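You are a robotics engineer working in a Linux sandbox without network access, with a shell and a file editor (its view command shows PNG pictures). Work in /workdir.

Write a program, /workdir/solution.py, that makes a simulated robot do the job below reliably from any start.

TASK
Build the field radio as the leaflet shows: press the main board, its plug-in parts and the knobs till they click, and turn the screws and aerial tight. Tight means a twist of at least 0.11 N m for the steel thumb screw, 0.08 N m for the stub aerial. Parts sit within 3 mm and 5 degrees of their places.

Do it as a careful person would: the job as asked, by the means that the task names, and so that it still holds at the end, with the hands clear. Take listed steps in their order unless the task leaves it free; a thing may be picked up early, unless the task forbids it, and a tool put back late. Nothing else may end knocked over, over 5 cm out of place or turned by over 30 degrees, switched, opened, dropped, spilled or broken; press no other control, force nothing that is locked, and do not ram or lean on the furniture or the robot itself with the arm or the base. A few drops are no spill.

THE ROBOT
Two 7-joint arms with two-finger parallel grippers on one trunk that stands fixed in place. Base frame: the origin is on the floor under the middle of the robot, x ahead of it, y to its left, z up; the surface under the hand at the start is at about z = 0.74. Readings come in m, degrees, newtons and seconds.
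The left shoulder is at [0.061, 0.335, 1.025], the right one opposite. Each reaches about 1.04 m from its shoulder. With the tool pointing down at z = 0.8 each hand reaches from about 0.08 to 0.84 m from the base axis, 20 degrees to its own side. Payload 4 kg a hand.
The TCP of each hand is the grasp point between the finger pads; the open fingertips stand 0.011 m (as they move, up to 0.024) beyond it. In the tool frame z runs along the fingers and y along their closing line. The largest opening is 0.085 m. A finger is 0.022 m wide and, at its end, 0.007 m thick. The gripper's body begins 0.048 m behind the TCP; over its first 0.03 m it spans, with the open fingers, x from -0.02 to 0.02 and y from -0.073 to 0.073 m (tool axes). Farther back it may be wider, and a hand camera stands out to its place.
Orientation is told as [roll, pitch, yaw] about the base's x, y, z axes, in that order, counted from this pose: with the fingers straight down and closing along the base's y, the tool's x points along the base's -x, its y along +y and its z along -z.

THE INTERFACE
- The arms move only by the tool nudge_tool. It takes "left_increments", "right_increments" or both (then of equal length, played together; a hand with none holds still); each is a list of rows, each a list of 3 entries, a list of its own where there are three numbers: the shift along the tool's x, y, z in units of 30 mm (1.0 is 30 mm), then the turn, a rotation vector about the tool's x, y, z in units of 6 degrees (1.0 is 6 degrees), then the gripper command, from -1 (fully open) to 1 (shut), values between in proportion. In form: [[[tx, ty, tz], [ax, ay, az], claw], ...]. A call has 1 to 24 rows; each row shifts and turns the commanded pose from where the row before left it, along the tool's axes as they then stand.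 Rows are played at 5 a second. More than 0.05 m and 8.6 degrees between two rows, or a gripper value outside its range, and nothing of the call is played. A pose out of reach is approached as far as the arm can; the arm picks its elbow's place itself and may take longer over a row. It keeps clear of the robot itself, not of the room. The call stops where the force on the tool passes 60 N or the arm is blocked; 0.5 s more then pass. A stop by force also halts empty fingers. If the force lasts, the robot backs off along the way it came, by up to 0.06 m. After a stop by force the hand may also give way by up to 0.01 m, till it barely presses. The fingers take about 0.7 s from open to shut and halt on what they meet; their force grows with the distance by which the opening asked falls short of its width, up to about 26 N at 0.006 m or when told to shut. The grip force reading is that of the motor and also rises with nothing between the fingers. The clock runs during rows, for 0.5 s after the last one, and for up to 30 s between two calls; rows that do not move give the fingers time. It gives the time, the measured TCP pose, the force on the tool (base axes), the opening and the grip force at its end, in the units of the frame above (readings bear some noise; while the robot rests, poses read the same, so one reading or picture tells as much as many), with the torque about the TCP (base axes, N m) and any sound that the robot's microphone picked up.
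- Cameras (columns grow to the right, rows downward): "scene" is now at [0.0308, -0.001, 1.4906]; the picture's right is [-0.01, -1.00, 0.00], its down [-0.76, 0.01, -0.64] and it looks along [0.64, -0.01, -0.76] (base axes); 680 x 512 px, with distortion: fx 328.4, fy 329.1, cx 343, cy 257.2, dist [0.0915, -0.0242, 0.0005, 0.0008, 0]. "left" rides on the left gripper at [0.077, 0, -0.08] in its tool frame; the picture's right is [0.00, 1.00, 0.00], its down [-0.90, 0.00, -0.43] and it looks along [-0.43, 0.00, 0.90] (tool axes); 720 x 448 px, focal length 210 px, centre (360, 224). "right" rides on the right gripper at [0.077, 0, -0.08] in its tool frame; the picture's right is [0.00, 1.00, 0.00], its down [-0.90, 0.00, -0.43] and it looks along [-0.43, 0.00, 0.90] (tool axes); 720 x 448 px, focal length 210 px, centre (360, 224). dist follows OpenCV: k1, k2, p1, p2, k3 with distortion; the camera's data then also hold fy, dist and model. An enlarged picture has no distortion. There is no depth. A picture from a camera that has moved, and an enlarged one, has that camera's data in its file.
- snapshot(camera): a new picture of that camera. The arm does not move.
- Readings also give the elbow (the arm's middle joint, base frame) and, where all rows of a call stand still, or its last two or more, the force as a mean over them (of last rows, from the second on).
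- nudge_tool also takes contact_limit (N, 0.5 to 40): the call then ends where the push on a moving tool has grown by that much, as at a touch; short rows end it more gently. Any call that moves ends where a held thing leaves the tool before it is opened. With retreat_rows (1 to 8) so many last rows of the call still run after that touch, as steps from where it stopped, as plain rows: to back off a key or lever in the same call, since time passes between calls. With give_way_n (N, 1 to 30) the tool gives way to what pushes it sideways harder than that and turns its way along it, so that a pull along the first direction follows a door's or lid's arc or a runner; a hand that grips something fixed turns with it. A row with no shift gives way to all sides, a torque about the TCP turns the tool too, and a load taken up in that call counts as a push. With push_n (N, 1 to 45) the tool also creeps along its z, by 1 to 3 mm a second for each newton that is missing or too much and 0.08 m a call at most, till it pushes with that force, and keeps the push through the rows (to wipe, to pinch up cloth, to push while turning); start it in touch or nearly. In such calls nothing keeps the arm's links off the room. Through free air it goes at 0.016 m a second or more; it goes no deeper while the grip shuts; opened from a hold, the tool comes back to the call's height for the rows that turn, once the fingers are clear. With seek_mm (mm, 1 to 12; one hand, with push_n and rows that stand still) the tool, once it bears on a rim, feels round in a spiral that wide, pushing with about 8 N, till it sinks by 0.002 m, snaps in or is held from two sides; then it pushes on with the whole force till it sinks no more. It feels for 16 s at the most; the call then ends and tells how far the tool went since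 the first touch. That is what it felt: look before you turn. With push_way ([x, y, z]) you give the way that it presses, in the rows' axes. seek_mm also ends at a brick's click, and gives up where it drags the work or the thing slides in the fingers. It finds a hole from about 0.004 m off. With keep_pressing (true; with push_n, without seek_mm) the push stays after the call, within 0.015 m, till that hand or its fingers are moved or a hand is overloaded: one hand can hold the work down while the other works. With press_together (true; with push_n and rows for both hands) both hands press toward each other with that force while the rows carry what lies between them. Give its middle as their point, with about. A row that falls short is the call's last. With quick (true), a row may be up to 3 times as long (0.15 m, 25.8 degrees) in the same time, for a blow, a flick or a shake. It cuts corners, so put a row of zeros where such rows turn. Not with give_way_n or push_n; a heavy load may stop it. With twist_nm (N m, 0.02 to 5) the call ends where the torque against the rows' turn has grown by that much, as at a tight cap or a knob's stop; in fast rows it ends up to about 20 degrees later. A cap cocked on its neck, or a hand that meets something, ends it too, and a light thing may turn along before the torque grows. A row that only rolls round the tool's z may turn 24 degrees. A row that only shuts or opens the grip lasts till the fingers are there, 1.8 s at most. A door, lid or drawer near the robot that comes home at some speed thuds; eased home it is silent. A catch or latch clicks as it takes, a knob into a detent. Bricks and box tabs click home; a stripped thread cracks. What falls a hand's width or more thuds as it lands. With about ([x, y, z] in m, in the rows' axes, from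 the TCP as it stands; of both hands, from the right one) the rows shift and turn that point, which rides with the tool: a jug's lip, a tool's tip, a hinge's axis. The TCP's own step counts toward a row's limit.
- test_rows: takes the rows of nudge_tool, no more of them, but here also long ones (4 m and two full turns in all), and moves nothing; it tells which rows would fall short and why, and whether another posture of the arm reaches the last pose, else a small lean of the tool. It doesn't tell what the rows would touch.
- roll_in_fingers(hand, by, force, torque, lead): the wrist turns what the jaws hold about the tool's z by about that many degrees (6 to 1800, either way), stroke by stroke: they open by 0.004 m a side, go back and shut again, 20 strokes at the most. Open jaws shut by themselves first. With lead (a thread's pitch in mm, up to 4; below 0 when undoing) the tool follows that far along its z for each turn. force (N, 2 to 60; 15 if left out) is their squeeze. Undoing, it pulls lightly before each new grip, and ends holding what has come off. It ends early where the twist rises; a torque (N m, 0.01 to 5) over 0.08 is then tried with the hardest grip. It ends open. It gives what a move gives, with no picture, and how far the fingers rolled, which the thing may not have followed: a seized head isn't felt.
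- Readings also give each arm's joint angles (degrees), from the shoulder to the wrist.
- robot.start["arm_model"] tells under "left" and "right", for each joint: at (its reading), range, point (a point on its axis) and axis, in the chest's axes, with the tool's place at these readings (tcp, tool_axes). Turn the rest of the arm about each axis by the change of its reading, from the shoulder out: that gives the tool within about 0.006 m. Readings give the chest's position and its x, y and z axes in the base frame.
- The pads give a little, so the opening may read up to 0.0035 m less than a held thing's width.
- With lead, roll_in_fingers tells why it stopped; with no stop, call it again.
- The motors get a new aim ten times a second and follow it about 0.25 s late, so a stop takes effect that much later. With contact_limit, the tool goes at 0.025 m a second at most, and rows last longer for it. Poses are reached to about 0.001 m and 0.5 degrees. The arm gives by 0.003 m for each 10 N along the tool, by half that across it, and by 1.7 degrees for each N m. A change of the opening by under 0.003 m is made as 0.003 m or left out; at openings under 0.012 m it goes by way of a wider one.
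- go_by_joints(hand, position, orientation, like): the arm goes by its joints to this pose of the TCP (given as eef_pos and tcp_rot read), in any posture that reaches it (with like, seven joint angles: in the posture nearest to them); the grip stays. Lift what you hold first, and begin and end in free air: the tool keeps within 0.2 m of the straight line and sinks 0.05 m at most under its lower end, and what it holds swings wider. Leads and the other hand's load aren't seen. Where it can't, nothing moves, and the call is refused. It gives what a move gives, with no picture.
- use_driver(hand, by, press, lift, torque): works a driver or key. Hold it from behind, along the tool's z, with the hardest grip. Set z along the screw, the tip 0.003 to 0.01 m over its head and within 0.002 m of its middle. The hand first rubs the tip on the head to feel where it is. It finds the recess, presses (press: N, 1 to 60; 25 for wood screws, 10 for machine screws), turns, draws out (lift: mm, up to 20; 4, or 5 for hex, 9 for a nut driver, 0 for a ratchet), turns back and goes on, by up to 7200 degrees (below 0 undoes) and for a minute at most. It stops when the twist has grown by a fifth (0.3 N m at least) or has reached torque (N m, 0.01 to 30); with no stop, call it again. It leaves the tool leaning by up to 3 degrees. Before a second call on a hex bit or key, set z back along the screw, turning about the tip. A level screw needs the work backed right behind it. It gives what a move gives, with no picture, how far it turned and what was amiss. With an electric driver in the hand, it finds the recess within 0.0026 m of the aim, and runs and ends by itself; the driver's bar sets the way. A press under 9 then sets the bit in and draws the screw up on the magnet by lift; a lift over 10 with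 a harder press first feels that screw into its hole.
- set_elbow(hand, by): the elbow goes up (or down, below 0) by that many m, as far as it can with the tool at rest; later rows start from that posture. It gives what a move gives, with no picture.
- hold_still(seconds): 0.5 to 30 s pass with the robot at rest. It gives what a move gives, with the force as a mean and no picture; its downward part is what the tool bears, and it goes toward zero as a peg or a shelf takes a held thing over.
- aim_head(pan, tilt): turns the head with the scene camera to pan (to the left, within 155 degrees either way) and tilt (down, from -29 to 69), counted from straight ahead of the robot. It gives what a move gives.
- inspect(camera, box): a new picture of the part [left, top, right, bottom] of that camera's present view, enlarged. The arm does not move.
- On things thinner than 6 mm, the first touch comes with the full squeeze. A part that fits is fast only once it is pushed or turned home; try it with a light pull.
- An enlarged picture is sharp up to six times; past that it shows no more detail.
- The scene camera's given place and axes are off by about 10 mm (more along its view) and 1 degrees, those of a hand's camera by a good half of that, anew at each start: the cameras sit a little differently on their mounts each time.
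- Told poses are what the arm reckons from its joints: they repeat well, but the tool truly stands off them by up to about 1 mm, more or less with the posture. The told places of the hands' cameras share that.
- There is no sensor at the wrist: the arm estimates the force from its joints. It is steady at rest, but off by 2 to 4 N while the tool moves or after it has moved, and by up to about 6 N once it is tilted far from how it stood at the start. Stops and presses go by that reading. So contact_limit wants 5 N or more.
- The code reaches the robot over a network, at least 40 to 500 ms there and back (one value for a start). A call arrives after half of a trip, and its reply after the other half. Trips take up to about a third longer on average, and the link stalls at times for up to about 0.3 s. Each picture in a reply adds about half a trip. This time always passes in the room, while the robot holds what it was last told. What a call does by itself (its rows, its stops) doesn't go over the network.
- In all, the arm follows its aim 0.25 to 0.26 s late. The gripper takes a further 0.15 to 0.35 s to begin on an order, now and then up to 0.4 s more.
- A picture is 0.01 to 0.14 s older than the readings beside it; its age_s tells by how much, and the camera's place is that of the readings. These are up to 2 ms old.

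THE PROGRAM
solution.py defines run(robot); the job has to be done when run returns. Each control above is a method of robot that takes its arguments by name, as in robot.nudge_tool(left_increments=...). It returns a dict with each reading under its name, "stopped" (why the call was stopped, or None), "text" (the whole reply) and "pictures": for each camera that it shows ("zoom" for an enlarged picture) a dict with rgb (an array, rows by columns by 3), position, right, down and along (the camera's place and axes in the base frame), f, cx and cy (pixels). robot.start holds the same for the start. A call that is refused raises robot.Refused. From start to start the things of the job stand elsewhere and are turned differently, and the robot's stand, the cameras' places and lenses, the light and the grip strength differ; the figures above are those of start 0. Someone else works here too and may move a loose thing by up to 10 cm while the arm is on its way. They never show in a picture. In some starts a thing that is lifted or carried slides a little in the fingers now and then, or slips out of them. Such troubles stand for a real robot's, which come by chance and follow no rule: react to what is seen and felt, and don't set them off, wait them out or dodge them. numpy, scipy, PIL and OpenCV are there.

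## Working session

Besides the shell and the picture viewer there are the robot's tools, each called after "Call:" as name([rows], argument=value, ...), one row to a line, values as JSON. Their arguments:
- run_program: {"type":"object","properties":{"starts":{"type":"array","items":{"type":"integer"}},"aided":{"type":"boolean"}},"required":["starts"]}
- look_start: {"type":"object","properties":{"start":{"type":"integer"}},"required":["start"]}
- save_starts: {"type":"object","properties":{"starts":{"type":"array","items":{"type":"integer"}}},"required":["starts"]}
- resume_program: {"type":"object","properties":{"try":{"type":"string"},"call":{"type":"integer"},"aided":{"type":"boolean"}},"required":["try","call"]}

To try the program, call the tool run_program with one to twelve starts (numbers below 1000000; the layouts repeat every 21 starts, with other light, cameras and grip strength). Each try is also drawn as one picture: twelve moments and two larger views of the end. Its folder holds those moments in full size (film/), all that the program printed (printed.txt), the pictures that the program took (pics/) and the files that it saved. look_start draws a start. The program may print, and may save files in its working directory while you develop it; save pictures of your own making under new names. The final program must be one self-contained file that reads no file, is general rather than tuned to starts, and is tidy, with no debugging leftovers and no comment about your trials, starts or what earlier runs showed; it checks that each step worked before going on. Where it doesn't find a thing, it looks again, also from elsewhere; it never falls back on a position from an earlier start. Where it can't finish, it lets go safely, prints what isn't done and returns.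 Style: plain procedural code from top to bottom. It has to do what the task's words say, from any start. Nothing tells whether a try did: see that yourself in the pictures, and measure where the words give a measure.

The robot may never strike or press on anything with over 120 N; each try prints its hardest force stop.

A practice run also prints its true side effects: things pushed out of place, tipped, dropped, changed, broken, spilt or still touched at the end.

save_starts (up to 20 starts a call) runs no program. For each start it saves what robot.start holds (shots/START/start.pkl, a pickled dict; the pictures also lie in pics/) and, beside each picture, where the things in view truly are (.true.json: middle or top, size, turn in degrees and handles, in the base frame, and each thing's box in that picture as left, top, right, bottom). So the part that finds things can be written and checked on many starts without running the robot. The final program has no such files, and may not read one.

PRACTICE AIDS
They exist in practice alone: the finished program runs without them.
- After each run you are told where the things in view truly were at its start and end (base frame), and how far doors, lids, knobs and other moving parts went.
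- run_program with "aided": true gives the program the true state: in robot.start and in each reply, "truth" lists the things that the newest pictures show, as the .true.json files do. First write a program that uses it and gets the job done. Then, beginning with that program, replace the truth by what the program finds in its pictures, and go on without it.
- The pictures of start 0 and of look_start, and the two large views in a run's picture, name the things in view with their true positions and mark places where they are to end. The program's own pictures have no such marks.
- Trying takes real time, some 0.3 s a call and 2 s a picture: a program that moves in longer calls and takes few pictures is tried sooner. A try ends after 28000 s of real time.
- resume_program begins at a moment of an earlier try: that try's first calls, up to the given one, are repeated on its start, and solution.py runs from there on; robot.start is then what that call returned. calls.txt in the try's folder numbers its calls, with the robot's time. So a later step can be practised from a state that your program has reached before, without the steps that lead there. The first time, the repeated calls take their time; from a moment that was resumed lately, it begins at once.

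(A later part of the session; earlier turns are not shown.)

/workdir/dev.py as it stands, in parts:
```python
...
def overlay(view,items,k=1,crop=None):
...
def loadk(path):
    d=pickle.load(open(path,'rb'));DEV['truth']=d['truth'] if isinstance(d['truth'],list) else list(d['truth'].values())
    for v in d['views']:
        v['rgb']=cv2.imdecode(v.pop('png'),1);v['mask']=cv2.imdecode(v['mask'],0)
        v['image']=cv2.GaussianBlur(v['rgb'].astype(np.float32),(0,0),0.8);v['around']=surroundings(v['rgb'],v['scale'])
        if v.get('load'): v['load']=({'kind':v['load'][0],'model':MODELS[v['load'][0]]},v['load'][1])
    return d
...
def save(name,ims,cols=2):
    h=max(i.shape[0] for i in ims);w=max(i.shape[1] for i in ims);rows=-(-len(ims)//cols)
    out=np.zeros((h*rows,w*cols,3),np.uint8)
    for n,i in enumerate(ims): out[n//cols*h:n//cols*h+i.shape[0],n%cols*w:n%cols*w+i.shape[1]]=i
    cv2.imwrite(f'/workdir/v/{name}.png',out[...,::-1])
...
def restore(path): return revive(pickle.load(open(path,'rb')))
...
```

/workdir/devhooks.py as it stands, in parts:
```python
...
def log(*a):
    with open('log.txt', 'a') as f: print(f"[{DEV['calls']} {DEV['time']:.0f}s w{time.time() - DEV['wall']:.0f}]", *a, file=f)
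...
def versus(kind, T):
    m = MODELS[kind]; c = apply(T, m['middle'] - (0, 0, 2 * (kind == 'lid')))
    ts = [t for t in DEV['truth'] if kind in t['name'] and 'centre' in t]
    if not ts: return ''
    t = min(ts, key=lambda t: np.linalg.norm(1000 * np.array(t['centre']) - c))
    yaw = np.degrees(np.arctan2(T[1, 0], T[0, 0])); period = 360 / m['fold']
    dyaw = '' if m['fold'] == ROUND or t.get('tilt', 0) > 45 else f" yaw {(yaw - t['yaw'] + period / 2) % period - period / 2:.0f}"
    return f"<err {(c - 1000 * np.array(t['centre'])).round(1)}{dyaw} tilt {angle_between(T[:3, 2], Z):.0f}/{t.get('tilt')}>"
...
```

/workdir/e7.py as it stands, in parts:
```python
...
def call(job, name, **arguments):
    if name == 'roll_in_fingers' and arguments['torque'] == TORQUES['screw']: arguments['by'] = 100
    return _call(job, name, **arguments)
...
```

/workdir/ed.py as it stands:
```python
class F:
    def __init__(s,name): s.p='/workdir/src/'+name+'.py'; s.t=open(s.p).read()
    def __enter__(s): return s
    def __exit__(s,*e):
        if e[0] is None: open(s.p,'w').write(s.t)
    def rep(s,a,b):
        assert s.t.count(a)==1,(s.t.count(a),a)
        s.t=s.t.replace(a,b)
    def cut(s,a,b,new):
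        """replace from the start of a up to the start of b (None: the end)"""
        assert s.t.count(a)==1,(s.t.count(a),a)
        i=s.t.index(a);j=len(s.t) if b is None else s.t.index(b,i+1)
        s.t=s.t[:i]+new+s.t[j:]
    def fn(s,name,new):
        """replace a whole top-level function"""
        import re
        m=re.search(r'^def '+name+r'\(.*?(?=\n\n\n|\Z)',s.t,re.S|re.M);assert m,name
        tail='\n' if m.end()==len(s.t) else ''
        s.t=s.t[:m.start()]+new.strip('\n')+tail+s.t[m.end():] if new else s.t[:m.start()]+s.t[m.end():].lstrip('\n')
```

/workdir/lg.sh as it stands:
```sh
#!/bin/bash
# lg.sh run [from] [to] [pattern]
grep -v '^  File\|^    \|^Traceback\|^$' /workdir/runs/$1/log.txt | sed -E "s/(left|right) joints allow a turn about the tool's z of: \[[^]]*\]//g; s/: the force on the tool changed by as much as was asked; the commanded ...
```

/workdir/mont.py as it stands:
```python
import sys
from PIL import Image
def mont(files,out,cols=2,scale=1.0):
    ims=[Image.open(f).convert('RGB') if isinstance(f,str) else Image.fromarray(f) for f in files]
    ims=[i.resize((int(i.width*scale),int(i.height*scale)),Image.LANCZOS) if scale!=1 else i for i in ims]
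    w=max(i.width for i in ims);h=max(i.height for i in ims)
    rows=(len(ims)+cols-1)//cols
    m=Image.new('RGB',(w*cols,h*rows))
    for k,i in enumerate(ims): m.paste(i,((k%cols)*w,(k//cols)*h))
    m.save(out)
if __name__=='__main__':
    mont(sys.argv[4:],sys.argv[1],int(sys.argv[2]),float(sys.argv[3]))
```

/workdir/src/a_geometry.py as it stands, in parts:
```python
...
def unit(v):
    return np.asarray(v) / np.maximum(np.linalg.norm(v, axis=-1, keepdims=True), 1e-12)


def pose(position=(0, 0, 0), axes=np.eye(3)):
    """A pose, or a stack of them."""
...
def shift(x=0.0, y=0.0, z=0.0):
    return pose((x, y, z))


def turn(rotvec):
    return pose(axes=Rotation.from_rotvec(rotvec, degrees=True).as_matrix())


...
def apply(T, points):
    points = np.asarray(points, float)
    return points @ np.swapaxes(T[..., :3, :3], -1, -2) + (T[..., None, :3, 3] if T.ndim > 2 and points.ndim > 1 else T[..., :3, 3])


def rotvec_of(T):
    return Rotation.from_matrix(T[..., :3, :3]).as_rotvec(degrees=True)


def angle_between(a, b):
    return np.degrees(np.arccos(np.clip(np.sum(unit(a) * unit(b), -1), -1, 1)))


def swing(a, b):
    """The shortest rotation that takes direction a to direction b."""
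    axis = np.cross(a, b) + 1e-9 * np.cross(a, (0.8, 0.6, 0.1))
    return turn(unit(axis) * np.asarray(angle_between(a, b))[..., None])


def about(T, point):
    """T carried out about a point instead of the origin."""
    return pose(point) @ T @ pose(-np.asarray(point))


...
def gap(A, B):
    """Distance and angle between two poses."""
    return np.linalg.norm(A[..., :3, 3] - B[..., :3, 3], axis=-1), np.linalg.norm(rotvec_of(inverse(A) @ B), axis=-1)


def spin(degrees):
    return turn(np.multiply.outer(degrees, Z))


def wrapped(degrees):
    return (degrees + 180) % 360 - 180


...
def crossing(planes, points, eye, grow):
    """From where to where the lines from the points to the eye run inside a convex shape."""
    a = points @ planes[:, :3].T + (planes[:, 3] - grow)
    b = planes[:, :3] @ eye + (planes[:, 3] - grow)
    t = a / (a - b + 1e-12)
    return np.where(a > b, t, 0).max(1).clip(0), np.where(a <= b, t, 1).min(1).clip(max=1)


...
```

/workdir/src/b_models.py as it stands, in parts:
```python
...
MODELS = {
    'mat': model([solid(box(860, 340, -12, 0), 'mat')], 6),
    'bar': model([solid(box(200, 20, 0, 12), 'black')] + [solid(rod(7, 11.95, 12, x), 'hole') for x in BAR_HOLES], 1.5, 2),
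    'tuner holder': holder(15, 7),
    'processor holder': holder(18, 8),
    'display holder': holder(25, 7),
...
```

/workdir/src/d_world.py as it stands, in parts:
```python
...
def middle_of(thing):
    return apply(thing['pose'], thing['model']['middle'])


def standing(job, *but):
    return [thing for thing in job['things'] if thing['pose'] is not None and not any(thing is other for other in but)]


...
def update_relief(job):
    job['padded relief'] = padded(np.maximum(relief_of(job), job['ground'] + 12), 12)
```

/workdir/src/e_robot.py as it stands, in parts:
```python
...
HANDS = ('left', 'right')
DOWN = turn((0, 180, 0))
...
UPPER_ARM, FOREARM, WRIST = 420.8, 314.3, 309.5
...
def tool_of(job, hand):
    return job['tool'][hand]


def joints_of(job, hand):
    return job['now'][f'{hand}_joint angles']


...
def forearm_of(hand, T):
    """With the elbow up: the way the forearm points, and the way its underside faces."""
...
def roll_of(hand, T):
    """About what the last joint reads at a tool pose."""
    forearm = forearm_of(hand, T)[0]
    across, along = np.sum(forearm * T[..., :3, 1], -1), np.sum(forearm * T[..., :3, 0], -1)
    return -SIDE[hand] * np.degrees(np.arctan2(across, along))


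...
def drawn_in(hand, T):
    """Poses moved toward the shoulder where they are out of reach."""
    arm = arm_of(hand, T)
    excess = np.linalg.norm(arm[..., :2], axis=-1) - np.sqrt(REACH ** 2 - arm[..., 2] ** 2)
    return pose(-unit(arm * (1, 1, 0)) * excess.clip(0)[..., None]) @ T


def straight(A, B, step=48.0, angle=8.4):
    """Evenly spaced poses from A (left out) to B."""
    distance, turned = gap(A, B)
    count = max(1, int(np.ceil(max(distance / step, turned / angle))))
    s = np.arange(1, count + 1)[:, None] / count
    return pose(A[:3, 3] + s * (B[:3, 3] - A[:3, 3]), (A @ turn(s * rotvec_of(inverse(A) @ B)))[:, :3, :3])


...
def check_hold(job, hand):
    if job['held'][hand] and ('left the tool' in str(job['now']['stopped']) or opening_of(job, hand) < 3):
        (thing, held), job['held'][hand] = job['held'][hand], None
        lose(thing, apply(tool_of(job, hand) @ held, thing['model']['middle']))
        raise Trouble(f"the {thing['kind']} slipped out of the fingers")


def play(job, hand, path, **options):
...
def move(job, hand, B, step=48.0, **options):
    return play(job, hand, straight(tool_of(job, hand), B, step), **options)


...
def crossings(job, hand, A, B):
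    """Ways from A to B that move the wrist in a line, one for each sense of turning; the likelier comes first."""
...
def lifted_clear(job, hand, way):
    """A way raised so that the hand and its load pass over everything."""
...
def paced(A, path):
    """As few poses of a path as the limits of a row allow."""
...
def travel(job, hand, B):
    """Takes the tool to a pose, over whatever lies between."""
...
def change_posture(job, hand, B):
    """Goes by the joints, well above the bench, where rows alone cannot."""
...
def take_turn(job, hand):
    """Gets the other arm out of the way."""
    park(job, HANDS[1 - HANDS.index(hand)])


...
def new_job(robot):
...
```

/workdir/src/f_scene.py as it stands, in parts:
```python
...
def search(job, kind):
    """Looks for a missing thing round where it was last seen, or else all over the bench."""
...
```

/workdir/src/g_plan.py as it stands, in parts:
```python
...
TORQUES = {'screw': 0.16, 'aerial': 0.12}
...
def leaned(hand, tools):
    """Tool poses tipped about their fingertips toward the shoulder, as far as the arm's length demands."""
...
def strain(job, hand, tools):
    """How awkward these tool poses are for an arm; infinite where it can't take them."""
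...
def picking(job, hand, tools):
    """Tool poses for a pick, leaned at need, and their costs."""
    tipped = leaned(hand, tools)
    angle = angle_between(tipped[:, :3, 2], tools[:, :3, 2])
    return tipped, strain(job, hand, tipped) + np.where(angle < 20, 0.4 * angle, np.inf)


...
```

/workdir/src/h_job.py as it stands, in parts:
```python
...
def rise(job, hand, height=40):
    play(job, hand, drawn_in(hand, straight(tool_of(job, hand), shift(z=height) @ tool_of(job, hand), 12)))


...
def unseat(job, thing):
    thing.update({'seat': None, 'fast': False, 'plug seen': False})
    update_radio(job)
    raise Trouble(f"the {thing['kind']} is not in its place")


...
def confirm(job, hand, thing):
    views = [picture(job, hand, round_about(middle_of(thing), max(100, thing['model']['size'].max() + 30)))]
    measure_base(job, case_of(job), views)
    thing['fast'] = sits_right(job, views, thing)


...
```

```bash
cd /workdir; cat > t80.py <<'E'
import re,glob,collections,sys
rows=collections.defaultdict(list)
for f in sorted(glob.glob('runs/01[5-9]_*/log.txt')+glob.glob('runs/02*/log.txt')):
    w={};cur=None
    for l in open(f):
        if m:=re.search(r'pick (\w+) (\w+) short (\S+) width (\S+)',l): w[m[1]]=m[4]
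        if m:=re.search(r'FEED (\w+) short (\S+)',l): cur=[m[2]];rows[m[1],w.get(m[1])].append(cur)
        if m:=re.search(r'SOUGHT short (\S+) off \[ *(\S+) +(\S+) *\]',l): cur.append(f's{m[1]}/{abs(complex(float(m[2]),float(m[3]))):.0f}')
        if m:=re.search(r'PRESSED \w+ (\w+) short (\S+)',l): cur.append(m[1][0]+('' if m[1]=='True' else m[2]))
for k,v in sorted(rows.items(),key=str): print(k,len(v),' | '.join(' '.join(x) for x in v if k[0] not in('screw','knob') or len(x)>2 or abs(float(x[0])-5)>4.5))
E
python t80.py | cut -c1-900
```

```text
('aerial', '14') 12 2.4 | 2.8 | -1.0 | 4.4 | 5.0 | -0.5 | 4.3 | 4.3 F4.2 | 4.1 F4.1 | 3.6 F3.6 | 3.8 F3.8 | 3.6 F3.6
('battery', '48') 14 2.1 F1.7 | 1.2 F1.1 | 0.4 F0.3 | 0.2 F-0.3 | 0.4 F0.3 | 1.2 F1.0 | 1.6 F1.2 | 1.3 F1.1 | 0.8 F0.3 | 0.9 F0.7 | -0.0 F-0.2 | 0.2 F-0.0 | 0.9 F0.7 | -0.9 F-1.1
('board', '17.7') 17 0.9 T | 1.2 T | 1.8 T | 0.7 T | 0.4 T | 1.5 T | 0.8 T | 0.9 T | 0.6 T | 2.0 T | 1.3 T | 1.1 T | 1.4 T | 0.7 T | 0.4 T | 0.4 T | 1.1 T
('buzzer', '15') 14 0.7 T | 1.0 T | 1.0 T | 4.8 T | 0.8 T | 1.1 T | 1.2 T | 4.0 F2.5 | 3.3 T | 1.0 T | 6.1 s1.2/1 T | 1.5 T | 1.4 T | 0.9 T
('crystal', '21') 15 6.9 s1.8/1 T | 6.6 s1.7/1 T | 0.8 F-0.8 | 1.9 T | 1.1 T | 5.0 F-1.0 | 4.9 T | 5.5 s3.9/3 F2.9 | 0.3 F-0.8 | 0.9 T | 1.4 T | -0.2 T | 5.0 T | 0.9 T | 4.3 T
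('display', '22') 6 5.0 T | 5.4 T | 5.3 T | 8.1 s7.8/3 | 5.6 s-0.3/1 T | 5.6 s0.4/0 T
('display', '28') 4 6.6 s1.0/1 T | 6.1 s0.3/0 T | 7.2 s4.0/2 T | 7.3 s0.5/1 T
('display', '34') 11 6.9 s0.2/0 T | 5.5 T | 6.3 s0.8/2 T | 7.0 s7.1/2 | 7.1 s7.5/1 | 7.3 s6.0/2 F5.9 | 5.5 s0.2/1 T | 10.3 | 5.4 T | 6.2 s0.3/0 T | 6.3 s0.5/0 T
('knob', '22.3') 36 8.2 s1.4/1 T | 8.2 s1.1/1 F-0.3 | 8.5 s1.4/1 T | 8.5 s0.8/1 T | 8.1 s1.5/1 T | 8.0 s0.7/1 T | 9.7 s2.4/0 T | 8.2 s1.9/2 T | 8.3 s1.4/1 T | 11.2 s1.8/2 T | 8.2 s-0.1/1 T | 8.6 s1.7/2 T | 8.6 s1.3/1 T | 8.4 s1.8/2 T | 8.6 s1.2/1 T | 8.6 s1.5/0 T | 8.4 s0.8/1 T | 8.3 s1.7/1 T
('lid', '12.2') 14 0.0 F0.0 | 2.1 F1.7 | -0.0 F-0.0 | 1.1 F0.6 | 2.4 F1.7 | -0.4 F-0.5 | 0.2 F-0.0 | -0.9 F-1.0 | 0.0 F-0.4 | -0.3 F-0.6 | -1.1 F-1.7 | 0.1 F0.1 | 0.0 F-0.2 | -0.1 F-0.1
('processor', '18') 14 6.3 s0.6/2 F-1.4 | 6.5 s-1.2/1 T | 6.4 s-0.4/1 T | 6.9 s0.6/0 T | 5.9 s-0.3/1 T | 5.6 s-0.9/1 T | 4.5 T | 6.4 s0.1/0 T | 6.9 s-0.5/1 T | 6.7 s-1.1/4 F-2.0 | 5.7 s-0.2/6 | 4.9 F4.4 | 6.7 s-0.8/1 T | 6.1 s-1.5/1 T
('processor', '40') 6 5.1 T | 6.0 s0.1/1 T | 5.9 s0.1/1 T | 7.7 s0.0/1 T | 5.9 s-0.0/0 T | 5.9 s1.1/0 T
('screw', '20') 110 0.2 | 0.2 | -1.1 | 9.9 s0.6/3 | -0.3 | 0.0 | 9.6 s1.1/2 | -0.2 | 0.0 | -0.0 | -0.2 | 0.4 | -0.2 | 0.2 | 10.0 s0.9/2 | -1.7 | -0.3 | 0.2 | 0.3 | 0.3 | 0.3 | 0.2 | 0.4 | 0.1 | 8.3 s7.8/1 F7.8 | 0.3 | 0.1 | 0.2
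('shield', '30') 1 0.5 T
('shield', '40') 13 1.2 T | 0.4 T | 1.7 T | -0.3 T | -0.4 F-3.0 | 0.1 T | 2.4 s0.4/2 T | 1.8 T | -0.9 T | 0.9 T | -0.6 F-1.0 | 0.9 T | 2.1 T
('tuner', '14.7') 10 4.6 T | 4.8 T | 5.0 T | 6.1 s0.7/1 T | 5.3 F5.2 | 10.7 | 13.9 | 13.6 | 13.8 | 4.6 T
('tuner', '30.0') 24 6.8 s-0.2/1 T | 6.6 s-0.1/1 T | 5.8 s-0.1/1 T | 5.6 s4.8/1 T | 5.6 s-0.0/1 T | 6.3 s6.9/6 | 6.5 s5.9/1 F0.5 | 5.2 T | 11.7 | 10.8 | 10.9 | 10.5 | 10.8 | 12.6 | 12.4 | 12.8 | 12.5 | 12.2 | 13.0 | 11.1 | 6.1 s0.5/1 T | 6.2 s0.1/0 T | 8.9 s0.3/1 T | 5.3 T
```

```bash
cd /workdir; W=240 ./lg.sh 020_start24 130 300 'close|pick|FEED|SOUGHT|PRESSED|FELT|TROUBLE|sits|set down|located|route crystal|held tuner' | head -50; echo; W=240 ./lg.sh 020_start35 0 2000 'TROUBLE|set down, short [1-9]'; grep -B8 -m1 'no way to bring the crystal' runs/020_start35/log.txt | cut -c1-250;  grep -B8 -m1 'could not be put' runs/020_start35/log.txt | cut -c1-250
```

```text
[134 215s w650] close tuner 1.22 moved [ 1. -1.7 0.2] <err [ 0.3 -0.9 -1.3] yaw 0 tilt 0/0>
[139 223s w664] close tuner 1.37 moved [-0.5 1.4 -0.3] <err [-0.2 0.5 -1.6] yaw 0 tilt 0/0>
[143 231s w671] pick tuner left short -0.7 width 14.7 17.7 lean 10.0 spare 14 off [-0.1 0.3 0.3 -0.4 -0.1 0. ]
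[144 233s w675] TROUBLE the tuner slipped out of the fingers
[166 249s w712] located tuner 170 [ 627. -197. 759.] 1 False
[173 263s w738] close tuner 1.34 moved [ 0.5 -1.1 1.1] <err [-0.1 0.6 0.1] yaw 0 tilt 0/0>
[177 273s w750] pick tuner left short -0.8 width 14.7 15.2 lean 10.0 spare 14 off [-0.6 0.4 0.8 -0.2 -0.2 -0.3]
[179 275s w754] held tuner [0. 0.] 0.85 0.85 [ 0.1 0.1 0.1 -0.1 -0. 0.3] <err [-0.7 -0.1 -0.7] yaw 0 tilt 1/2>
[182 279s w761] held tuner [0. 0.] 0.86 0.86 [ 0. 0. 0. -0. 0. 0.1] <err [-1.1 -0.1 -0.4] yaw 1 tilt 1/2>
[185 282s w769] held tuner [0. 0.] 0.78 0.78 [ 0. -0. -0. -0. 0. 0.] <err [-0.8 0.6 -0.9] yaw 0 tilt 0/0>
[187 286s w782] FEED tuner short 6.1 rim 7 lean 10.0 off [ 0.3 -0.1]
[188 292s w806] SOUGHT short 0.7 off [0.3 0.9]
[189 294s w815] PRESSED tuner True short 0.4
[197 307s w847] FELT tuner True -0.3 <err [-0.5 0.5 -0.6] yaw -0 tilt 0/1>
[203 313s w875] close display 1.4 moved [ 0.4 -2.1 0.3] <err [-0.7 -0.3 -0.6] yaw 0 tilt 0/0>
[207 324s w888] pick display left short -0.5 width 22 22.1 lean 0.0 spare 14 off [-0.2 -0.1 0.7 -0.1 -0.2 0. ]
[217 337s w932] FEED display short 5.6 rim 7 lean 1.0 off [-0.3 -0.5]
[218 344s w961] SOUGHT short -0.3 off [ 0.4 -0.5]
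[219 346s w970] PRESSED display True short -0.5
[227 360s w1007] FELT display True -0.8 <err [-0.1 0.7 -0.2] yaw -0 tilt 0/4>
[228 361s w1020] route crystal ROUGH [(inf, None), (np.float64(8.1), np.int64(23)), (np.float64(7.2), np.int64(22))] [(left, [600, 62, 759], 13), (right, [603, 65, 759], 6)]
[235 378s w1046] close crystal 1.29 moved [-0.1 -0.7 2.8] <err [-1.1 0.5 -0.3] tilt 90/90>
[235 378s w1074] route crystal 28.6 [(right, [573, -271, 758], 20), (right, [617, -292, 758], 20), (right, [617, -292, 758], 60), (right, [714, 127, 765], 30)]
[240 400s w1101] close crystal 1.35 moved [ 0.2 -0.3 0.1] <err [-0.8 0.2 -0.2] tilt 90/90>
[240 400s w1110] route crystal 22.5 [(right, [573, -272, 758], 10), (right, [617, -292, 758], 10), (right, [617, -292, 758], 60), (right, [714, 127, 765], 30)]
[243 416s w1129] pick crystal right short 6.5 width 21 28.1 lean 10.0 spare 7 off [-1.8 -0.7 -6.3 -0.2 0. 0.1]
[245 418s w1133] TROUBLE the fingers missed the crystal
[245 418s w1142] route crystal 22.4 [(right, [573, -272, 758], 10), (right, [617, -292, 758], 10), (right, [617, -292, 758], 60), (right, [714, 127, 765], 30)]
[249 429s w1162] close crystal 1.41 moved [-0.1 0.4 0.3] <err [-0.9 0.6 0.2] tilt 90/90>
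[249 429s w1198] route crystal 28.0 [(right, [573, -271, 758], 20), (right, [617, -292, 758], 20), (right, [617, -292, 758], 60), (right, [714, 127, 765], 30)]
[253 455s w1223] pick crystal right short 5.6 width 21 28.1 lean 20.0 spare 7 off [-2. -1. -5.2 -0.1 -0.4 0.2]
[255 458s w1229] TROUBLE the fingers missed the crystal
[255 458s w1243] route crystal 28.2 [(right, [573, -271, 758], 50), (right, [617, -292, 758], 50), (right, [617, -292, 758], 60), (right, [714, 127, 765], 30)]
[262 482s w1268] close crystal 1.3 moved [ 0.4 -0.4 -0.2] <err [-0.5 0.2 -0. ] tilt 90/90>
[262 482s w1281] route crystal 23.0 [(right, [574, -272, 758], 10), (right, [617, -292, 758], 10), (right, [617, -292, 758], 60), (right, [714, 127, 765], 30)]
[267 496s w1298] close crystal 1.43 moved [-0.2 -0. -0.2] <err [-0.6 0.1 -0.2] tilt 90/90>
[267 496s w1308] route crystal 22.5 [(right, [574, -272, 758], 10), (right, [617, -292, 758], 10), (right, [617, -292, 758], 60), (right, [714, 127, 765], 30)]
[270 510s w1320] pick crystal right short 6.4 width 21 28.3 lean 10.0 spare 7 off [ 0.5 0.9 -6.4 0.4 0.1 -0. ]
[272 512s w1323] TROUBLE the fingers missed the crystal
[272 512s w1331] route crystal 26.8 [(right, [574, -272, 758], 60), (right, [617, -292, 758], 60), (right, [617, -292, 758], 60), (right, [714, 127, 765], 30)]
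[278 525s w1347] close crystal 1.42 moved [ 0. -0.2 0.5] <err [-0.6 -0.1 0.3] tilt 90/90>
[278 525s w1360] route crystal 25.8 [(right, [574, -272, 758], 60), (right, [617, -292, 758], 60), (right, [617, -292, 758], 60), (right, [714, 127, 765], 30)]
[282 542s w1377] pick crystal right short -0.3 width 21 21.2 lean 60.0 spare 14 off [-0.5 -0.2 -0.7 -0.1 0. -0.3]
[284 543s w1387] route crystal 18.7 [(right, [0, 0, 0], 150), (right, [617, -292, 758], 60), (right, [617, -292, 758], 60), (right, [714, 127, 765], 30)]
[288 552s w1402] set down, short 0.4
[290 555s w1409] route crystal 8.7 [(right, [617, -292, 758], 60), (right, [714, 127, 765], 30)]
[297 569s w1431] close crystal 1.32 moved [ 0.5 -0.4 -0.8] <err [-0. 0.9 -0.6] tilt 90/90>
[297 569s w1431] route crystal 10.2 [(right, [618, -292, 757], 60), (right, [714, 127, 765], 30)]
[297 569s w1437] route crystal 10.2 [(right, [618, -292, 757], 60), (right, [714, 127, 765], 30)]

[203 363s w946] TROUBLE the display slipped out of the fingers
[272 526s w1319] TROUBLE there is no way to bring the crystal to its place
[583 1171s w2521] TROUBLE the screw could not be put down there
[589 1181s w2538] set down, short 2.6
[258 452s w1150] FELT display True -1.7 <err [ 0.4 -0.2  0.9] yaw 0 tilt 0/0>
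[259 454s w1154] == crystal cpu 170
[259 454s w1210] route crystal 20.8 [('right', [642.0, -157.0, 759.0], 6), ('right', [580.0, 71.0, 758.0], 10), ('right', [580.0, 71.0, 758.0], 60), ('right', [573.0, 73.0, 751.0], 30), ('left', [573.0, 73.0, 751.0], 0), ('left', [715.0, 127.0, 766.0
[266 492s w1244] close crystal 1.36 moved [-0.2 -0.   0. ] <err [-0.4  0.  -0.6] tilt 90/90>
[266 492s w1281] route crystal 18.8 [('right', [642.0, -157.0, 757.0], 0), ('right', [580.0, 71.0, 758.0], 0), ('right', [580.0, 71.0, 758.0], 60), ('right', [573.0, 73.0, 751.0], 30), ('left', [573.0, 73.0, 751.0], 0), ('left', [715.0, 127.0, 766.0]
[270 525s w1305] pick crystal right short -1.0 width 21 20.7 lean 0.0 spare 14 off [-0.4 -0.7  1.1  0.1 -0.1 -0.3]
[272 526s w1307] held crystal [ 0.  -1.2] 0.81 0.88 [-0.4 -0.  -0.3 -0.1  0.   0.2] <err [-1.2  0.6 -0.7] tilt 90/90>
[272 526s w1308] == crystal cpu 226
[272 526s w1319] TROUBLE there is no way to bring the crystal to its place
[573 1153s w2471] route screw 13.8 [('right', [0.0, 0.0, 0.0], 50), ('right', [568.0, -65.0, 755.0], 50), ('left', [568.0, -65.0, 755.0], 0), ('left', [656.0, 220.0, 783.0], 0)]
[576 1159s w2481] held screw [0.  1.2] 0.6 0.74 [ 0.6  0.   0.5 -0.   0.1  0. ] <err [-0.9  1.6 -1.3] tilt 0/3>
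[577 1159s w2482] bar 0.97 [ 1.1 -1.8 -1.4 -0.3  0.3  0.2] at [ 568.3 -156.9  750. ]
[579 1161s w2486] held screw [0. 0.] 0.75 0.75 [-0.  0. -0.  0.  0. -0.] <err [-1.7  1.1 -1.8] tilt 0/3>
[580 1161s w2487] bar 0.95 [-0.9  1.  -1.1  0.1  0.3  0.2] at [ 567.4 -156.   750.3]
[581 1164s w2492] FEED screw short 8.8 rim 9 lean 50.0 off [-0.8  1.2]
[582 1170s w2518]   nudge_tool {'push_n': 10, 'seek_mm': 3} right [552.2 -50.5 785.7] F [ 0.7 -1.1  0.9] w 19.6 | the right tool went since the first touch: [-0.0029, 0.0033, -0.0084] stopped in row 8 (right hand): it sank and bears again, or is held
[582 1170s w2518] SOUGHT short 0.2 off [-3.7  4.2]
[583 1171s w2521] TROUBLE the screw could not be put down there
```

```bash
cd /workdir; export OMP_NUM_THREADS=1 OPENBLAS_NUM_THREADS=1; cat > t81.py <<'E'
from dev import *
import sys
ims=[]
for a in sys.argv[1:]:
    run,n=a.split(':');d=loadk(glob.glob(f'runs/{run}/k/{n}_close*')[0])
    job=restore(max(c for c in glob.glob(f'runs/{run}/ck/*') if int(os.path.basename(c)[:4])<int(n)))
    near=[t for t in standing(job) if np.linalg.norm(middle_of(t)-d['T'][:3,3])<(130 if t['model']['size'][0]>100 else 50) and t['kind']!=d['kind']]
    print([(t['kind'],middle_of(t).round(),versus(t['kind'],t['pose'])) for t in near])
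    ims+=[overlay(v,[(MODELS[d['kind']],d['T'])]+[(t['model'],t['pose']) for t in near]) for v in d['views']]
save('a',ims,2)
E
python t81.py 020_start24:0240 020_start36:0206
```

```text
[('bar', array([ 565., -153.,  755.]), '')]
[('case', array([705.,  20., 778.]), ''), ('board', array([715.,  32., 768.]), '<err [-0.9  0.6  0.5] yaw 0 tilt 0/0>')]
```

View /workdir/v/a.png

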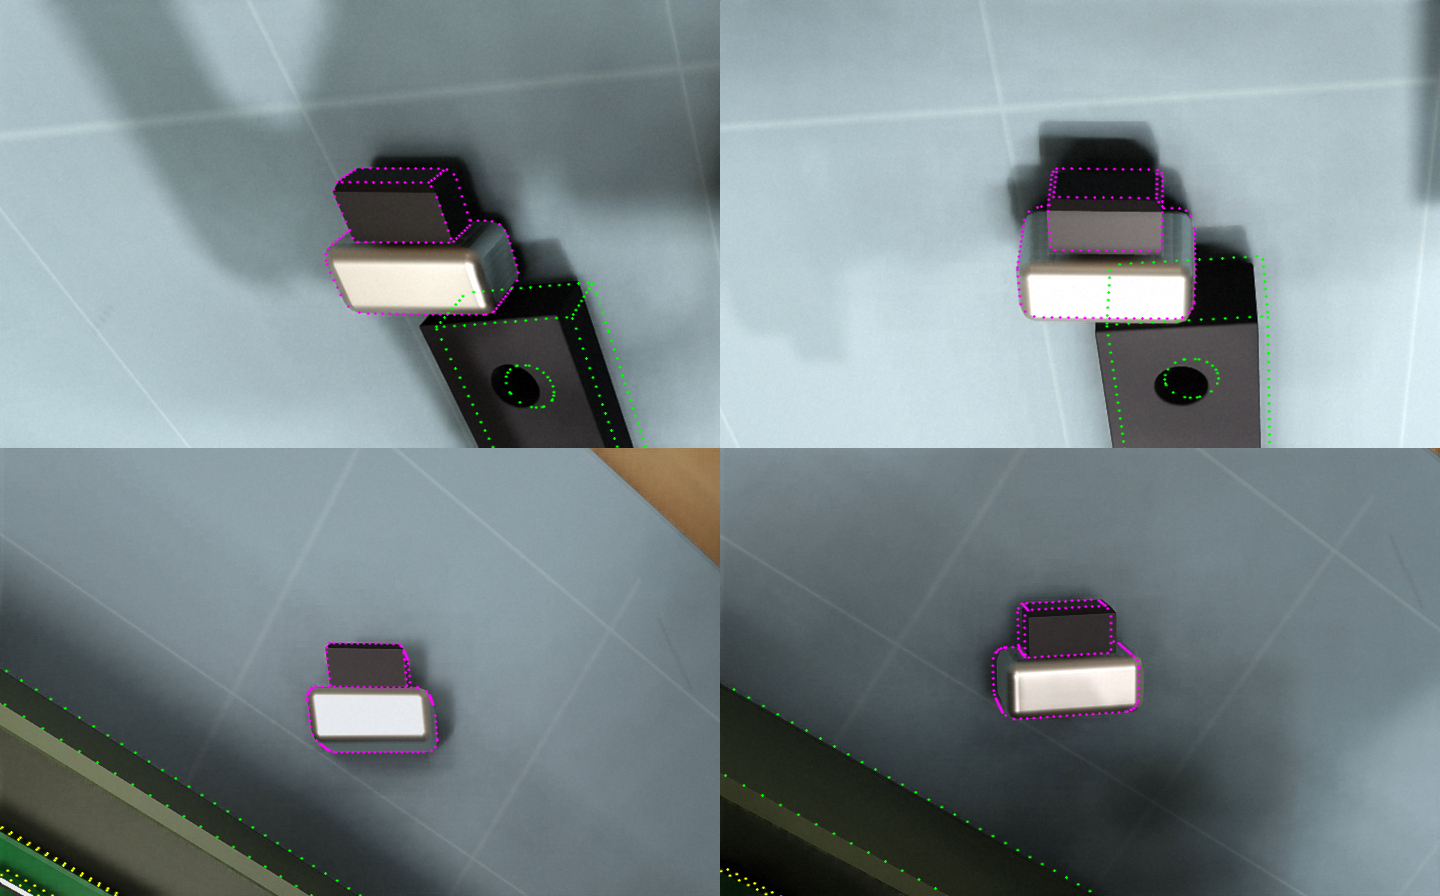

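```bash
cd /workdir; export OMP_NUM_THREADS=1 OPENBLAS_NUM_THREADS=1; cat e6.py; cat e7.py; ls e*.py; cat build.py; ls runs/020_start28/ck | tail -130 | head -30 | tr '\n' ' '; sed -n '/^def restore/,/^def /p' devhooks.py; cat > t82.py <<'E'
from dev import *
job=restore('runs/020_start28/ck/0606.pkl');hand='left'
A=tool_of(job,hand)
B=pose((553.9,-120.3,838),Rotation.from_euler('xyz',[0.8,-40.2,14.4],degrees=True).as_matrix())@DOWN
for way in crossings(job,hand,A,B):
    path=drawn_in(hand,lifted_clear(job,hand,way))
    print(angle_between(forearm_of(hand,way)[1],way[:,:3,2])[::4].round(), angle_between(forearm_of(hand,way)[0],way[:,:3,2])[::4].round())
print(job['robot'] if 0 else '', joints_of(job,hand))
E
python t82.py
```

```text
_attempt = attempt
def attempt(step, job, *arguments):
    try:
        return _attempt(step, job, *arguments)
    except Exception:
        log('CRASH', traceback.format_exc()[-1200:].replace('\n', ' | '))
        DEV['crashes'] = DEV.get('crashes', 0) + 1
        if DEV['crashes'] > 4: job['vain searches'] = 9
        return False
_survey = survey
def survey(job):
    _survey(job)
    log([(t['kind'], middle_of(t).round().tolist()) for t in job['things']], [six_of(job['lens'][h]['error'], np.zeros(3)) for h in HANDS])
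_call = call
def call(job, name, **arguments):
    if name == 'roll_in_fingers' and arguments['torque'] == TORQUES['screw']: arguments['by'] = 100
    return _call(job, name, **arguments)
def _quick(job, thing):
    if thing['kind'] == 'screw':
        thing['rolled'] = 9999
        return True
DEV['quick'] = _quick
_sits = sits_right
def sits_right(job, views, thing):
    return _sits(job, views, thing) or thing['kind'] == 'screw'
e1.py
e2.py
e3.py
e4.py
e5.py
e6.py
e7.py
ed.py
exp_base.py
import glob,sys,re
src=''.join(open(f).read() for f in sorted(glob.glob('/workdir/src/[a-z]_*.py')))
if len(sys.argv)>1 and sys.argv[1]=='final':
    src=''.join(l for l in src.splitlines(True) if not l.rstrip().endswith('#dev'))
else:
    src+=open('/workdir/devhooks.py').read()+''.join('\n\n'+open(f).read() for f in sys.argv[1:])
open('/workdir/solution.py','w').write(src)
compile(src,'solution.py','exec')
0071.pkl 0085.pkl 0092.pkl 0097.pkl 0104.pkl 0120.pkl 0133.pkl 0140.pkl 0153.pkl 0160.pkl 0165.pkl 0172.pkl 0183.pkl 0190.pkl 0195.pkl 0202.pkl 0215.pkl 0222.pkl 0227.pkl 0236.pkl 0249.pkl 0256.pkl 0268.pkl 0275.pkl 0280.pkl 0298.pkl 0308.pkl 0315.pkl 0320.pkl 0331.pkl def restore(robot, path):
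    job = revive(pickle.load(open(path, 'rb')))
    job['robot'] = robot
    return job
[68. 73. 79. 83. 87. 89. 91. 91. 89. 87. 83. 79. 75. 70. 65. 61.] [33. 27. 21. 16. 10.  5.  1.  6. 11. 17. 22. 28. 34. 40. 46. 52.]
[68. 73. 79. 83. 87. 89. 91. 91. 89. 87. 83. 79. 75. 70. 65. 61.] [33. 27. 21. 16. 10.  5.  1.  6. 11. 17. 22. 28. 34. 40. 46. 52.]
 [-33.1, 41.6, -11.7, 101.4, -33.6, 29.2, 122.0]
```

```bash
cd /workdir; export OMP_NUM_THREADS=1 OPENBLAS_NUM_THREADS=1; python - <<'E'
from ed import F
with F('e_robot') as f:
    f.rep('''    job['click'] |= bool(re.search('heard:.*(snap|click)', reply['text']))
''','''    for sound in re.findall('snap|click|pop', reply['text'].partition('heard:')[2].partition('\\n')[0]):
        job['click'] = sound != 'pop'
''')
    f.fn('crossings','''def crossing(hand, A, B, tilts, yaws):
    """A way from A to B that moves the wrist in a line; the tool comes upright on it as far as it must for the wrist not to flip over."""
    s = np.linspace(0, 1, 61)[:, None]
    wrists = (1 - s) * apply(A, -WRIST * Z) + s * apply(B, -WRIST * Z)
    for power in (1, 1.5, 2.5, 5):
        axes = (turn((1 - s) ** power * tilts[0] + s ** power * tilts[1]) @ spin(np.linspace(*yaws, len(s))) @ DOWN)[:, :3, :3]
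        way = pose(np.c_[(wrists + WRIST * axes[:, :, 2])[:, :2], (1 - s) * A[2, 3] + s * B[2, 3]], axes)
        slack = angle_between(forearm_of(hand, way)[1], axes[:, :, 2])
        if slack.max() <= max(78, slack[0], slack[-1]):
            break
    return way


def crossings(job, hand, A, B):
    """Ways from A to B, one for each sense of turning; the likelier comes first."""
    tilts = [rotvec_of(swing(-Z, T[:3, 2])) for T in (A, B)]
    first, last = (rotvec_of(turn(-tilt) @ T @ DOWN)[2] for tilt, T in zip(tilts, (A, B)))
    short = wrapped(last - first)
    ways = [crossing(hand, A, B, tilts, (first, first + sweep)) for sweep in (short, short - np.copysign(360, short))]
    rolls = [np.unwrap(roll_of(hand, way), period=360) for way in ways]
    return [ways[i] for i in np.argsort([abs(roll[-1] - roll[0] + joints_of(job, hand)[6]) for roll in rolls])]
''')
    f.fn('change_posture','''def change_posture(job, hand, B):
    """Goes by the joints, well above the bench, where rows alone cannot; a flipped wrist is turned back while it is nearly straight."""
    A, B = drawn_in(hand, np.array([shift(z=max(0, 960 - T[2, 3])) @ T for T in (tool_of(job, hand), B)]))
    move(job, hand, A)
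    like = [*job['robot'].start[f'{hand}_joint angles'][:6], float(roll_of(hand, B))]
    if joints_of(job, hand)[5] <= 0:
        wrist = apply(A, -WRIST * Z)
        bend = rotvec_of(swing(A[:3, 2], unit(wrist - 1000 * np.array(job['now'][f'{hand}_elbow']))))
        play(job, hand, about(turn(np.linspace(0, 1, 16)[1:, None] * (bend - 10 * unit(bend))), wrist) @ A)
        A = tool_of(job, hand)
        B = about(swing(A[:3, 2], unit(forearm_of(hand, A)[0] + 0.35 * forearm_of(hand, A)[1])), wrist) @ A
        like = [*joints_of(job, hand)[:4], 0, 20, float(roll_of(hand, B))]
    call(job, 'go_by_joints', hand=hand, position=(B[:3, 3] / 1000).tolist(), like=like,
         orientation=Rotation.from_matrix((B @ DOWN)[:3, :3]).as_euler('xyz', degrees=True).tolist())
    check_hold(job, hand)
''')
with F('g_plan') as f:
    f.rep("((0, -12, 13), X, 18, 0.3)","((0, -12, 13), X, 18, 5)")
    f.fn('picking','''def picking(job, hand, tools):
    """Tool poses for a pick, leaned at need, and their costs; a lean that tips the closing line is the worse."""
    tipped = leaned(hand, tools)
    angle, skew = (angle_between(tipped[:, :3, axis], tools[:, :3, axis]) for axis in (2, 1))
    return tipped, strain(job, hand, tipped) + np.where(angle < 20, 0.4 * angle + 0.6 * skew, np.inf)
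''')
with F('h_job') as f:
    f.rep("not -5 < short < (9 if kind in TORQUES else 5):","not -5 < short < (9 if kind in TORQUES else 5.6):")
    f.rep('''        rise(job, hand)
        if not -3.5 < height < 2:
            unseat(job, thing)
    thing['fast'] = True
''','''        rise(job, hand)
        if not thing['clicked']:
            confirm(job, hand, thing)
        if not (-3.5 < height < 2 and (thing['clicked'] or thing['fast'])):
            unseat(job, thing)
    thing['fast'] = True
''')
E
python t82.py; sed -n '/^def swing/,/^def /p;/^def about/,/^def /p' src/a_geometry.py; cat e5.py | head -30; grep -h 'FELT.*False' runs/01[5-9]*/log.txt runs/02*/log.txt | cut -c1-120
```

```text
[68. 68. 68. 68. 68. 67. 67. 66. 64. 63. 62. 61. 60. 60. 60. 61.] [33. 30. 27. 25. 24. 23. 24. 25. 26. 28. 31. 34. 38. 42. 47. 52.]
[68. 68. 68. 68. 68. 67. 67. 66. 64. 63. 62. 61. 60. 60. 60. 61.] [33. 30. 27. 25. 24. 23. 24. 25. 26. 28. 31. 34. 38. 42. 47. 52.]
 [-33.1, 41.6, -11.7, 101.4, -33.6, 29.2, 122.0]
def swing(a, b):
    """The shortest rotation that takes direction a to direction b."""
    axis = np.cross(a, b) + 1e-9 * np.cross(a, (0.8, 0.6, 0.1))
    return turn(unit(axis) * np.asarray(angle_between(a, b))[..., None])


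def about(T, point):
def about(T, point):
    """T carried out about a point instead of the origin."""
    return pose(point) @ T @ pose(-np.asarray(point))


def step_of(six):
def dev_build(job, order, patience=3):
    for kind in order:
        troubles = steps = 0
        while kind in work_left(job) and troubles < patience and steps < 14 * len(SEATS[kind]):
            steps += 1
            checkpoint(job, kind)
            try:
                if attempt(advance, job, kind): continue
            except Exception:
                log('CRASH', traceback.format_exc()[-900:]); troubles += 1
            troubles += 1
            if job['at work']: job['at work']['troubles'] += 1
            try: attempt(free_hands, job)
            except Exception: log('CRASH', traceback.format_exc()[-900:]); return
            if any(job['held'].values()): return
        if kind in ('board', 'lid') and kind in work_left(job): return
INNER = ['board', 'processor', 'tuner', 'display', 'crystal', 'buzzer', 'battery', 'shield']
OUTER = ['lid', 'screw', 'knob', 'aerial']
def run(robot):
    job = new_job(robot)
    survey(job)
    log([(t['kind'], middle_of(t).round().tolist()) for t in job['things']], [six_of(job['lens'][h]['error'], np.zeros(3)) for h in HANDS])
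    dev_build(job, {5: INNER, 13: INNER, 9: OUTER, 1: ['lid', 'aerial', 'knob', 'screw']}.get(START, INNER + OUTER))
    finish(job)
[254 486s w1257] FELT display False -10.7 <err [16.  -1.2 -3.9] tilt 0/108>
[302 696s w1740] FELT crystal False 2.7 <err [ 0.6 -2.8 -3.1] yaw 0 tilt 0/45>
[130 235s w684] FELT processor False -1.1 <err [18.4  1.9  0.6] yaw 0 tilt 0/36>
[353 702s w1669] FELT processor False -4.9 <err [22.8  2.6  1.8] tilt 0/49>
[189 372s w919] FELT processor False 5.0 <err [ 8.  -0.6 -6.1] tilt 0/48>
```

```bash
cd /workdir; export OMP_NUM_THREADS=1 OPENBLAS_NUM_THREADS=1; python - <<'E'
from dev import *
job=restore('runs/020_start28/ck/0606.pkl');A=tool_of(job,'left');print(A[:3,3],Rotation.from_matrix((A@DOWN)[:3,:3]).as_euler('xyz',degrees=True))
E
cat > e8.py <<'E'
def P(p, r, hand):
    T = pose(p, Rotation.from_euler('xyz', r, degrees=True).as_matrix()) @ DOWN
    M = np.diag([1., -1, 1, 1])
    return T if hand == 'left' else M @ T @ M
def old_way(hand, A, B, k):
    tilts = [rotvec_of(swing(-Z, T[:3, 2])) for T in (A, B)]
    yaws = [rotvec_of(turn(-tilt) @ T @ DOWN)[2] for tilt, T in zip(tilts, (A, B))]
    s = np.linspace(0, 1, 61)[:, None]
    sweep = wrapped(yaws[1] - yaws[0])
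    axes = (turn(tilts[0] + s * (tilts[1] - tilts[0]) + k * 4 * s * (1 - s) * np.array([0, -1, 0])) @ spin(yaws[0] + s[:, 0] * sweep) @ DOWN)[:, :3, :3]
    wr = [apply(T, -WRIST * Z) for T in (A, B)]
    p = wr[0] + s * (wr[1] - wr[0]) + WRIST * axes[:, :, 2]; p[:, 2] = A[2, 3] + s[:, 0] * (B[2, 3] - A[2, 3])
    return paced(A, pose(p, axes))
def run(robot):
    job = new_job(robot)
    job['ground'][:] = 790; update_relief(job)
    for hand in HANDS:
        take_turn(job, hand)
        for k, (p, r) in itertools.product((0, 8), [((554, -120, 860), (0.8, -40.2, 14.4)), ((700, 100, 860), (0, -15, 0))]):
            try:
                A, B = P((605, 428, 860), (7, 26, 140), hand), P(p, r, hand)
                travel(job, hand, A); log('A', hand, joints_of(job, hand))
                play(job, hand, old_way(hand, tool_of(job, hand), B, k)); log('B', joints_of(job, hand), gap(tool_of(job, hand), B))
                travel(job, hand, shift(z=-10) @ B); log('C', joints_of(job, hand), gap(tool_of(job, hand), B))
            except Trouble as t:
                log('TROUBLE', t, joints_of(job, hand))
        try:
            change_posture(job, hand, P((600, 300, 860), (0, 0, 100), hand)); log('D', joints_of(job, hand), tool_of(job, hand)[:3, 3])
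            change_posture(job, hand, P((700, 0, 860), (0, -10, -100), hand)); log('D', joints_of(job, hand), tool_of(job, hand)[:3, 3])
        except Trouble as t:
            log('TROUBLE', t, joints_of(job, hand))
E
python build.py e8.py
```

```text
[591.01 445.17 818.15] [-14.55  22.65 108.61]
```

```bash
cd /workdir; sed -i 's/P((605, 428, 860), (7, 26, 140), hand)/P((591, 445, 860), (-14.5, 22.6, 108.6), hand)/' e8.py; python build.py e8.py
```

```text
(no output)
```

Call:
run_program(starts=[28], aided=true)

```text
start 28: the program ran to its end; ended at 124 s after 47 calls; force stops 0; side effects: none; picture: runs/021_start28/film.png
truly, at the start (base frame, m): orange battery middle [0.57, 0.108, 0.761], turned -87.0 degrees; radio lid middle [0.77, 0.35, 0.78], turned -90.0 degrees; green main board middle [0.645, 0.345, 0.771], turned -90.0 degrees; red tuner module middle [0.595, -0.229, 0.76], turned -157.0 degrees; blue processor module middle [0.741, -0.189, 0.763], turned 159.0 degrees; purple display module middle [0.714, -0.1, 0.761], turned -131.0 degrees; silver crystal middle [0.527, 0.01, 0.758], turned 60.0 degrees; black buzzer middle [0.801, -0.228, 0.761], turned 137.0 degrees; tin shield middle [0.812, 0.001, 0.762], turned 133.0 degrees; steel thumb screw middle [0.507, -0.01, 0.748], turned -62.0 degrees; steel thumb screw middle [0.592, -0.134, 0.762], turned 58.0 degrees; steel thumb screw middle [0.664, -0.278, 0.762], turned -107.0 degrees; steel thumb screw middle [0.726, -0.335, 0.762], turned 86.0 degrees; black radio knob middle [0.64, -0.182, 0.761], turned 71.0 degrees; black radio knob middle [0.495, -0.181, 0.751], turned -88.0 degrees; black radio knob middle [0.817, -0.355, 0.761], turned 151.0 degrees
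truly, at the end (base frame, m): orange battery middle [0.57, 0.108, 0.761], turned -87.0 degrees; radio lid middle [0.77, 0.35, 0.78], turned -90.0 degrees; green main board middle [0.645, 0.345, 0.771], turned -90.0 degrees; red tuner module middle [0.595, -0.229, 0.76], turned -157.0 degrees; blue processor module middle [0.741, -0.189, 0.763], turned 159.0 degrees; purple display module middle [0.714, -0.1, 0.761], turned -131.0 degrees; silver crystal middle [0.527, 0.01, 0.758], turned 60.0 degrees; black buzzer middle [0.801, -0.228, 0.761], turned 137.0 degrees; tin shield middle [0.812, 0.001, 0.762], turned 133.0 degrees; steel thumb screw middle [0.507, -0.01, 0.748], turned -62.0 degrees; steel thumb screw middle [0.592, -0.134, 0.762], turned 58.0 degrees; steel thumb screw middle [0.664, -0.278, 0.762], turned -107.0 degrees; steel thumb screw middle [0.726, -0.335, 0.762], turned 86.0 degrees; black radio knob middle [0.64, -0.182, 0.761], turned 71.0 degrees; black radio knob middle [0.495, -0.181, 0.751], turned -88.0 degrees; black radio knob middle [0.817, -0.355, 0.761], turned 151.0 degrees
```

```bash
cd /workdir; ./lg.sh 021_start28 | cut -c1-220
```

```text
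[4 8s w8] A left [-45.4, 40.7, -30.8, 99.1, -7.1, 31.4, 97.3]
[5 12s w13] B [65.9, 53.2, 13.2, 73.5, 38.4, 49.6, 82.2] (np.float64(3.09), np.float64(0.62))
[6 13s w14] C [65.9, 53.4, 13.5, 74.5, 38.8, 47.8, 80.9] (np.float64(10.00), np.float64(0.16))
[8 17s w18] A left [-44.8, 40.9, -29.8, 98.9, -9.2, 31.2, 99.9]
[9 21s w22] B [10.2, 53.4, -26.7, 64.5, 34, 55.6, 138] (np.float64(2.57), np.float64(0.41))
[10 22s w24] C [10.2, 53.7, -26.6, 65.4, 34.4, 54.4, 137.9] (np.float64(9.41), np.float64(0.24))
[12 26s w28] A left [-44.7, 40.3, -29.7, 99.8, -8.9, 30.4, 98.7]
[13 30s w33] B [83.9, 60.4, 50.9, 75.8, -5.7, 42.3, 111.6] (np.float64(4.92), np.float64(0.66))
[15 34s w35] set_elbow {hand: left, by: 0.04} left [ 554.8 -119.4 849.2] F [-0.7 0.3 3.2] w 85.3 | 
[15 34s w35] C [72.2, 54.9, 26.4, 74.9, 24.6, 43.7, 90] (np.float64(10.84), np.float64(0.45))
[17 38s w40] A left [-35.9, 38, -15.7, 99, -25.7, 34.2, 113.5]
[18 41s w44] B [18.1, 51, -8.9, 64.8, 16.7, 52, 148.1] (np.float64(2.59), np.float64(0.44))
[19 42s w45] C [17.7, 51.1, -9.2, 66.3, 16.7, 50.1, 148.1] (np.float64(9.91), np.float64(0.15))
[21 50s w51] go_by_joints {hand: left, position: [0.6, 0.3, 0.96], like: [9.2, 39.1, -43.5, 57.6, 25.8, 91.7, 76.82], orientation: [0, -1.27e-14, 100]} left [599.8 299.6 958.8] F [ 0.5 -1.7 0.7] w 85.3 | 
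[21 50s w51] D [-9.1, 37.5, -22.8, 72.4, 14.4, 73, 66.5] [599.8 299.6 958.8]
[23 61s w62] go_by_joints {hand: left, position: [0.68, 0.00, 0.96], like: [9.2, 39.1, -43.5, 57.6, 25.8, 91.7, -104.84], orientation: [0, -10.00, -99.99]} left [685.3 6.3 959.5] F [ 0.1 1.3 -2.8] w 85.3 | 
[23 61s w62] D [22.8, 65.4, -2.2, 13, -7.7, 99.3, -105] [685.3 6.3 959.5]
[28 70s w71] set_elbow {hand: right, by: 0.02} right [ 591. -444.4 860.8] F [ 0.3 1.2 -1.7] w 85.3 | 
[28 70s w71] A right [-44.4, 40.1, -29.4, 99.6, -9.1, 30.7, 99.1]
[29 74s w74] B [66.8, 52.6, 14.8, 74.6, 37.3, 48.2, 82.6] (np.float64(2.14), np.float64(0.32))
[30 75s w76] C [66.6, 53.5, 14.9, 74.5, 37.5, 47.3, 82] (np.float64(8.92), np.float64(0.20))
[32 79s w80] A right [-42.9, 39.7, -26.5, 99.7, -12.8, 31.4, 102.1]
[33 83s w84] B [11.3, 52.7, -24.2, 64.8, 31.7, 54.9, 139.4] (np.float64(1.38), np.float64(0.41))
[34 84s w85] C [11, 53.1, -24.3, 66.1, 32, 52.8, 139.1] (np.float64(10.04), np.float64(0.37))
[36 88s w90] A right [-43.5, 39.7, -27.6, 100, -12.1, 30.7, 101.8]
[37 92s w93] B [82.7, 60.8, 50.8, 74.2, -6.5, 43.5, 112] (np.float64(1.73), np.float64(0.48))
[39 96s w97] set_elbow {hand: right, by: 0.04} right [555.1 119.8 850.6] F [-0.8 1. -1. ] w 85.3 | 
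[39 96s w97] C [73, 55.1, 28.1, 74.9, 22.6, 43.4, 91.8] (np.float64(9.46), np.float64(0.40))
[41 100s w101] A right [-35.2, 37.3, -14.5, 99.7, -27, 34.1, 114.4]
[42 104s w105] B [18.1, 50.6, -9, 65.4, 16.9, 51.4, 147.8] (np.float64(1.59), np.float64(0.39))
[43 105s w106] C [18.2, 51.2, -8.9, 66.3, 17.1, 50, 147.3] (np.float64(10.60), np.float64(0.37))
[45 114s w115] go_by_joints {hand: right, position: [0.6, -0.3, 0.96], like: [-36.1, 19.5, -74.7, 87.2, 18.9, 87.6, 76.82], orientation: [0, -1.27e-14, -99.99]} right [ 599.7 -300.2 960.2] F [ 0.1 -0.3 -0.3] w 85.3 | 
[45 114s w115] D [-21.8, 44.2, -50.5, 72.2, 33.3, 78.1, 53.3] [ 599.7 -300.2 960.2]
[47 124s w124] go_by_joints {hand: right, position: [0.68, -0.00, 0.96], like: [-36.1, 19.5, -74.7, 87.2, 18.9, 87.6, -104.84], orientation: [0, -10.00, 100]} right [684.9 -6.1 959.9] F [-0.6 0.9 -2.1] w 85.3 | 
[47 124s w124] D [21.8, 65, -11.4, 14.2, 0.9, 98.2, -106.1] [684.9 -6.1 959.9]
```

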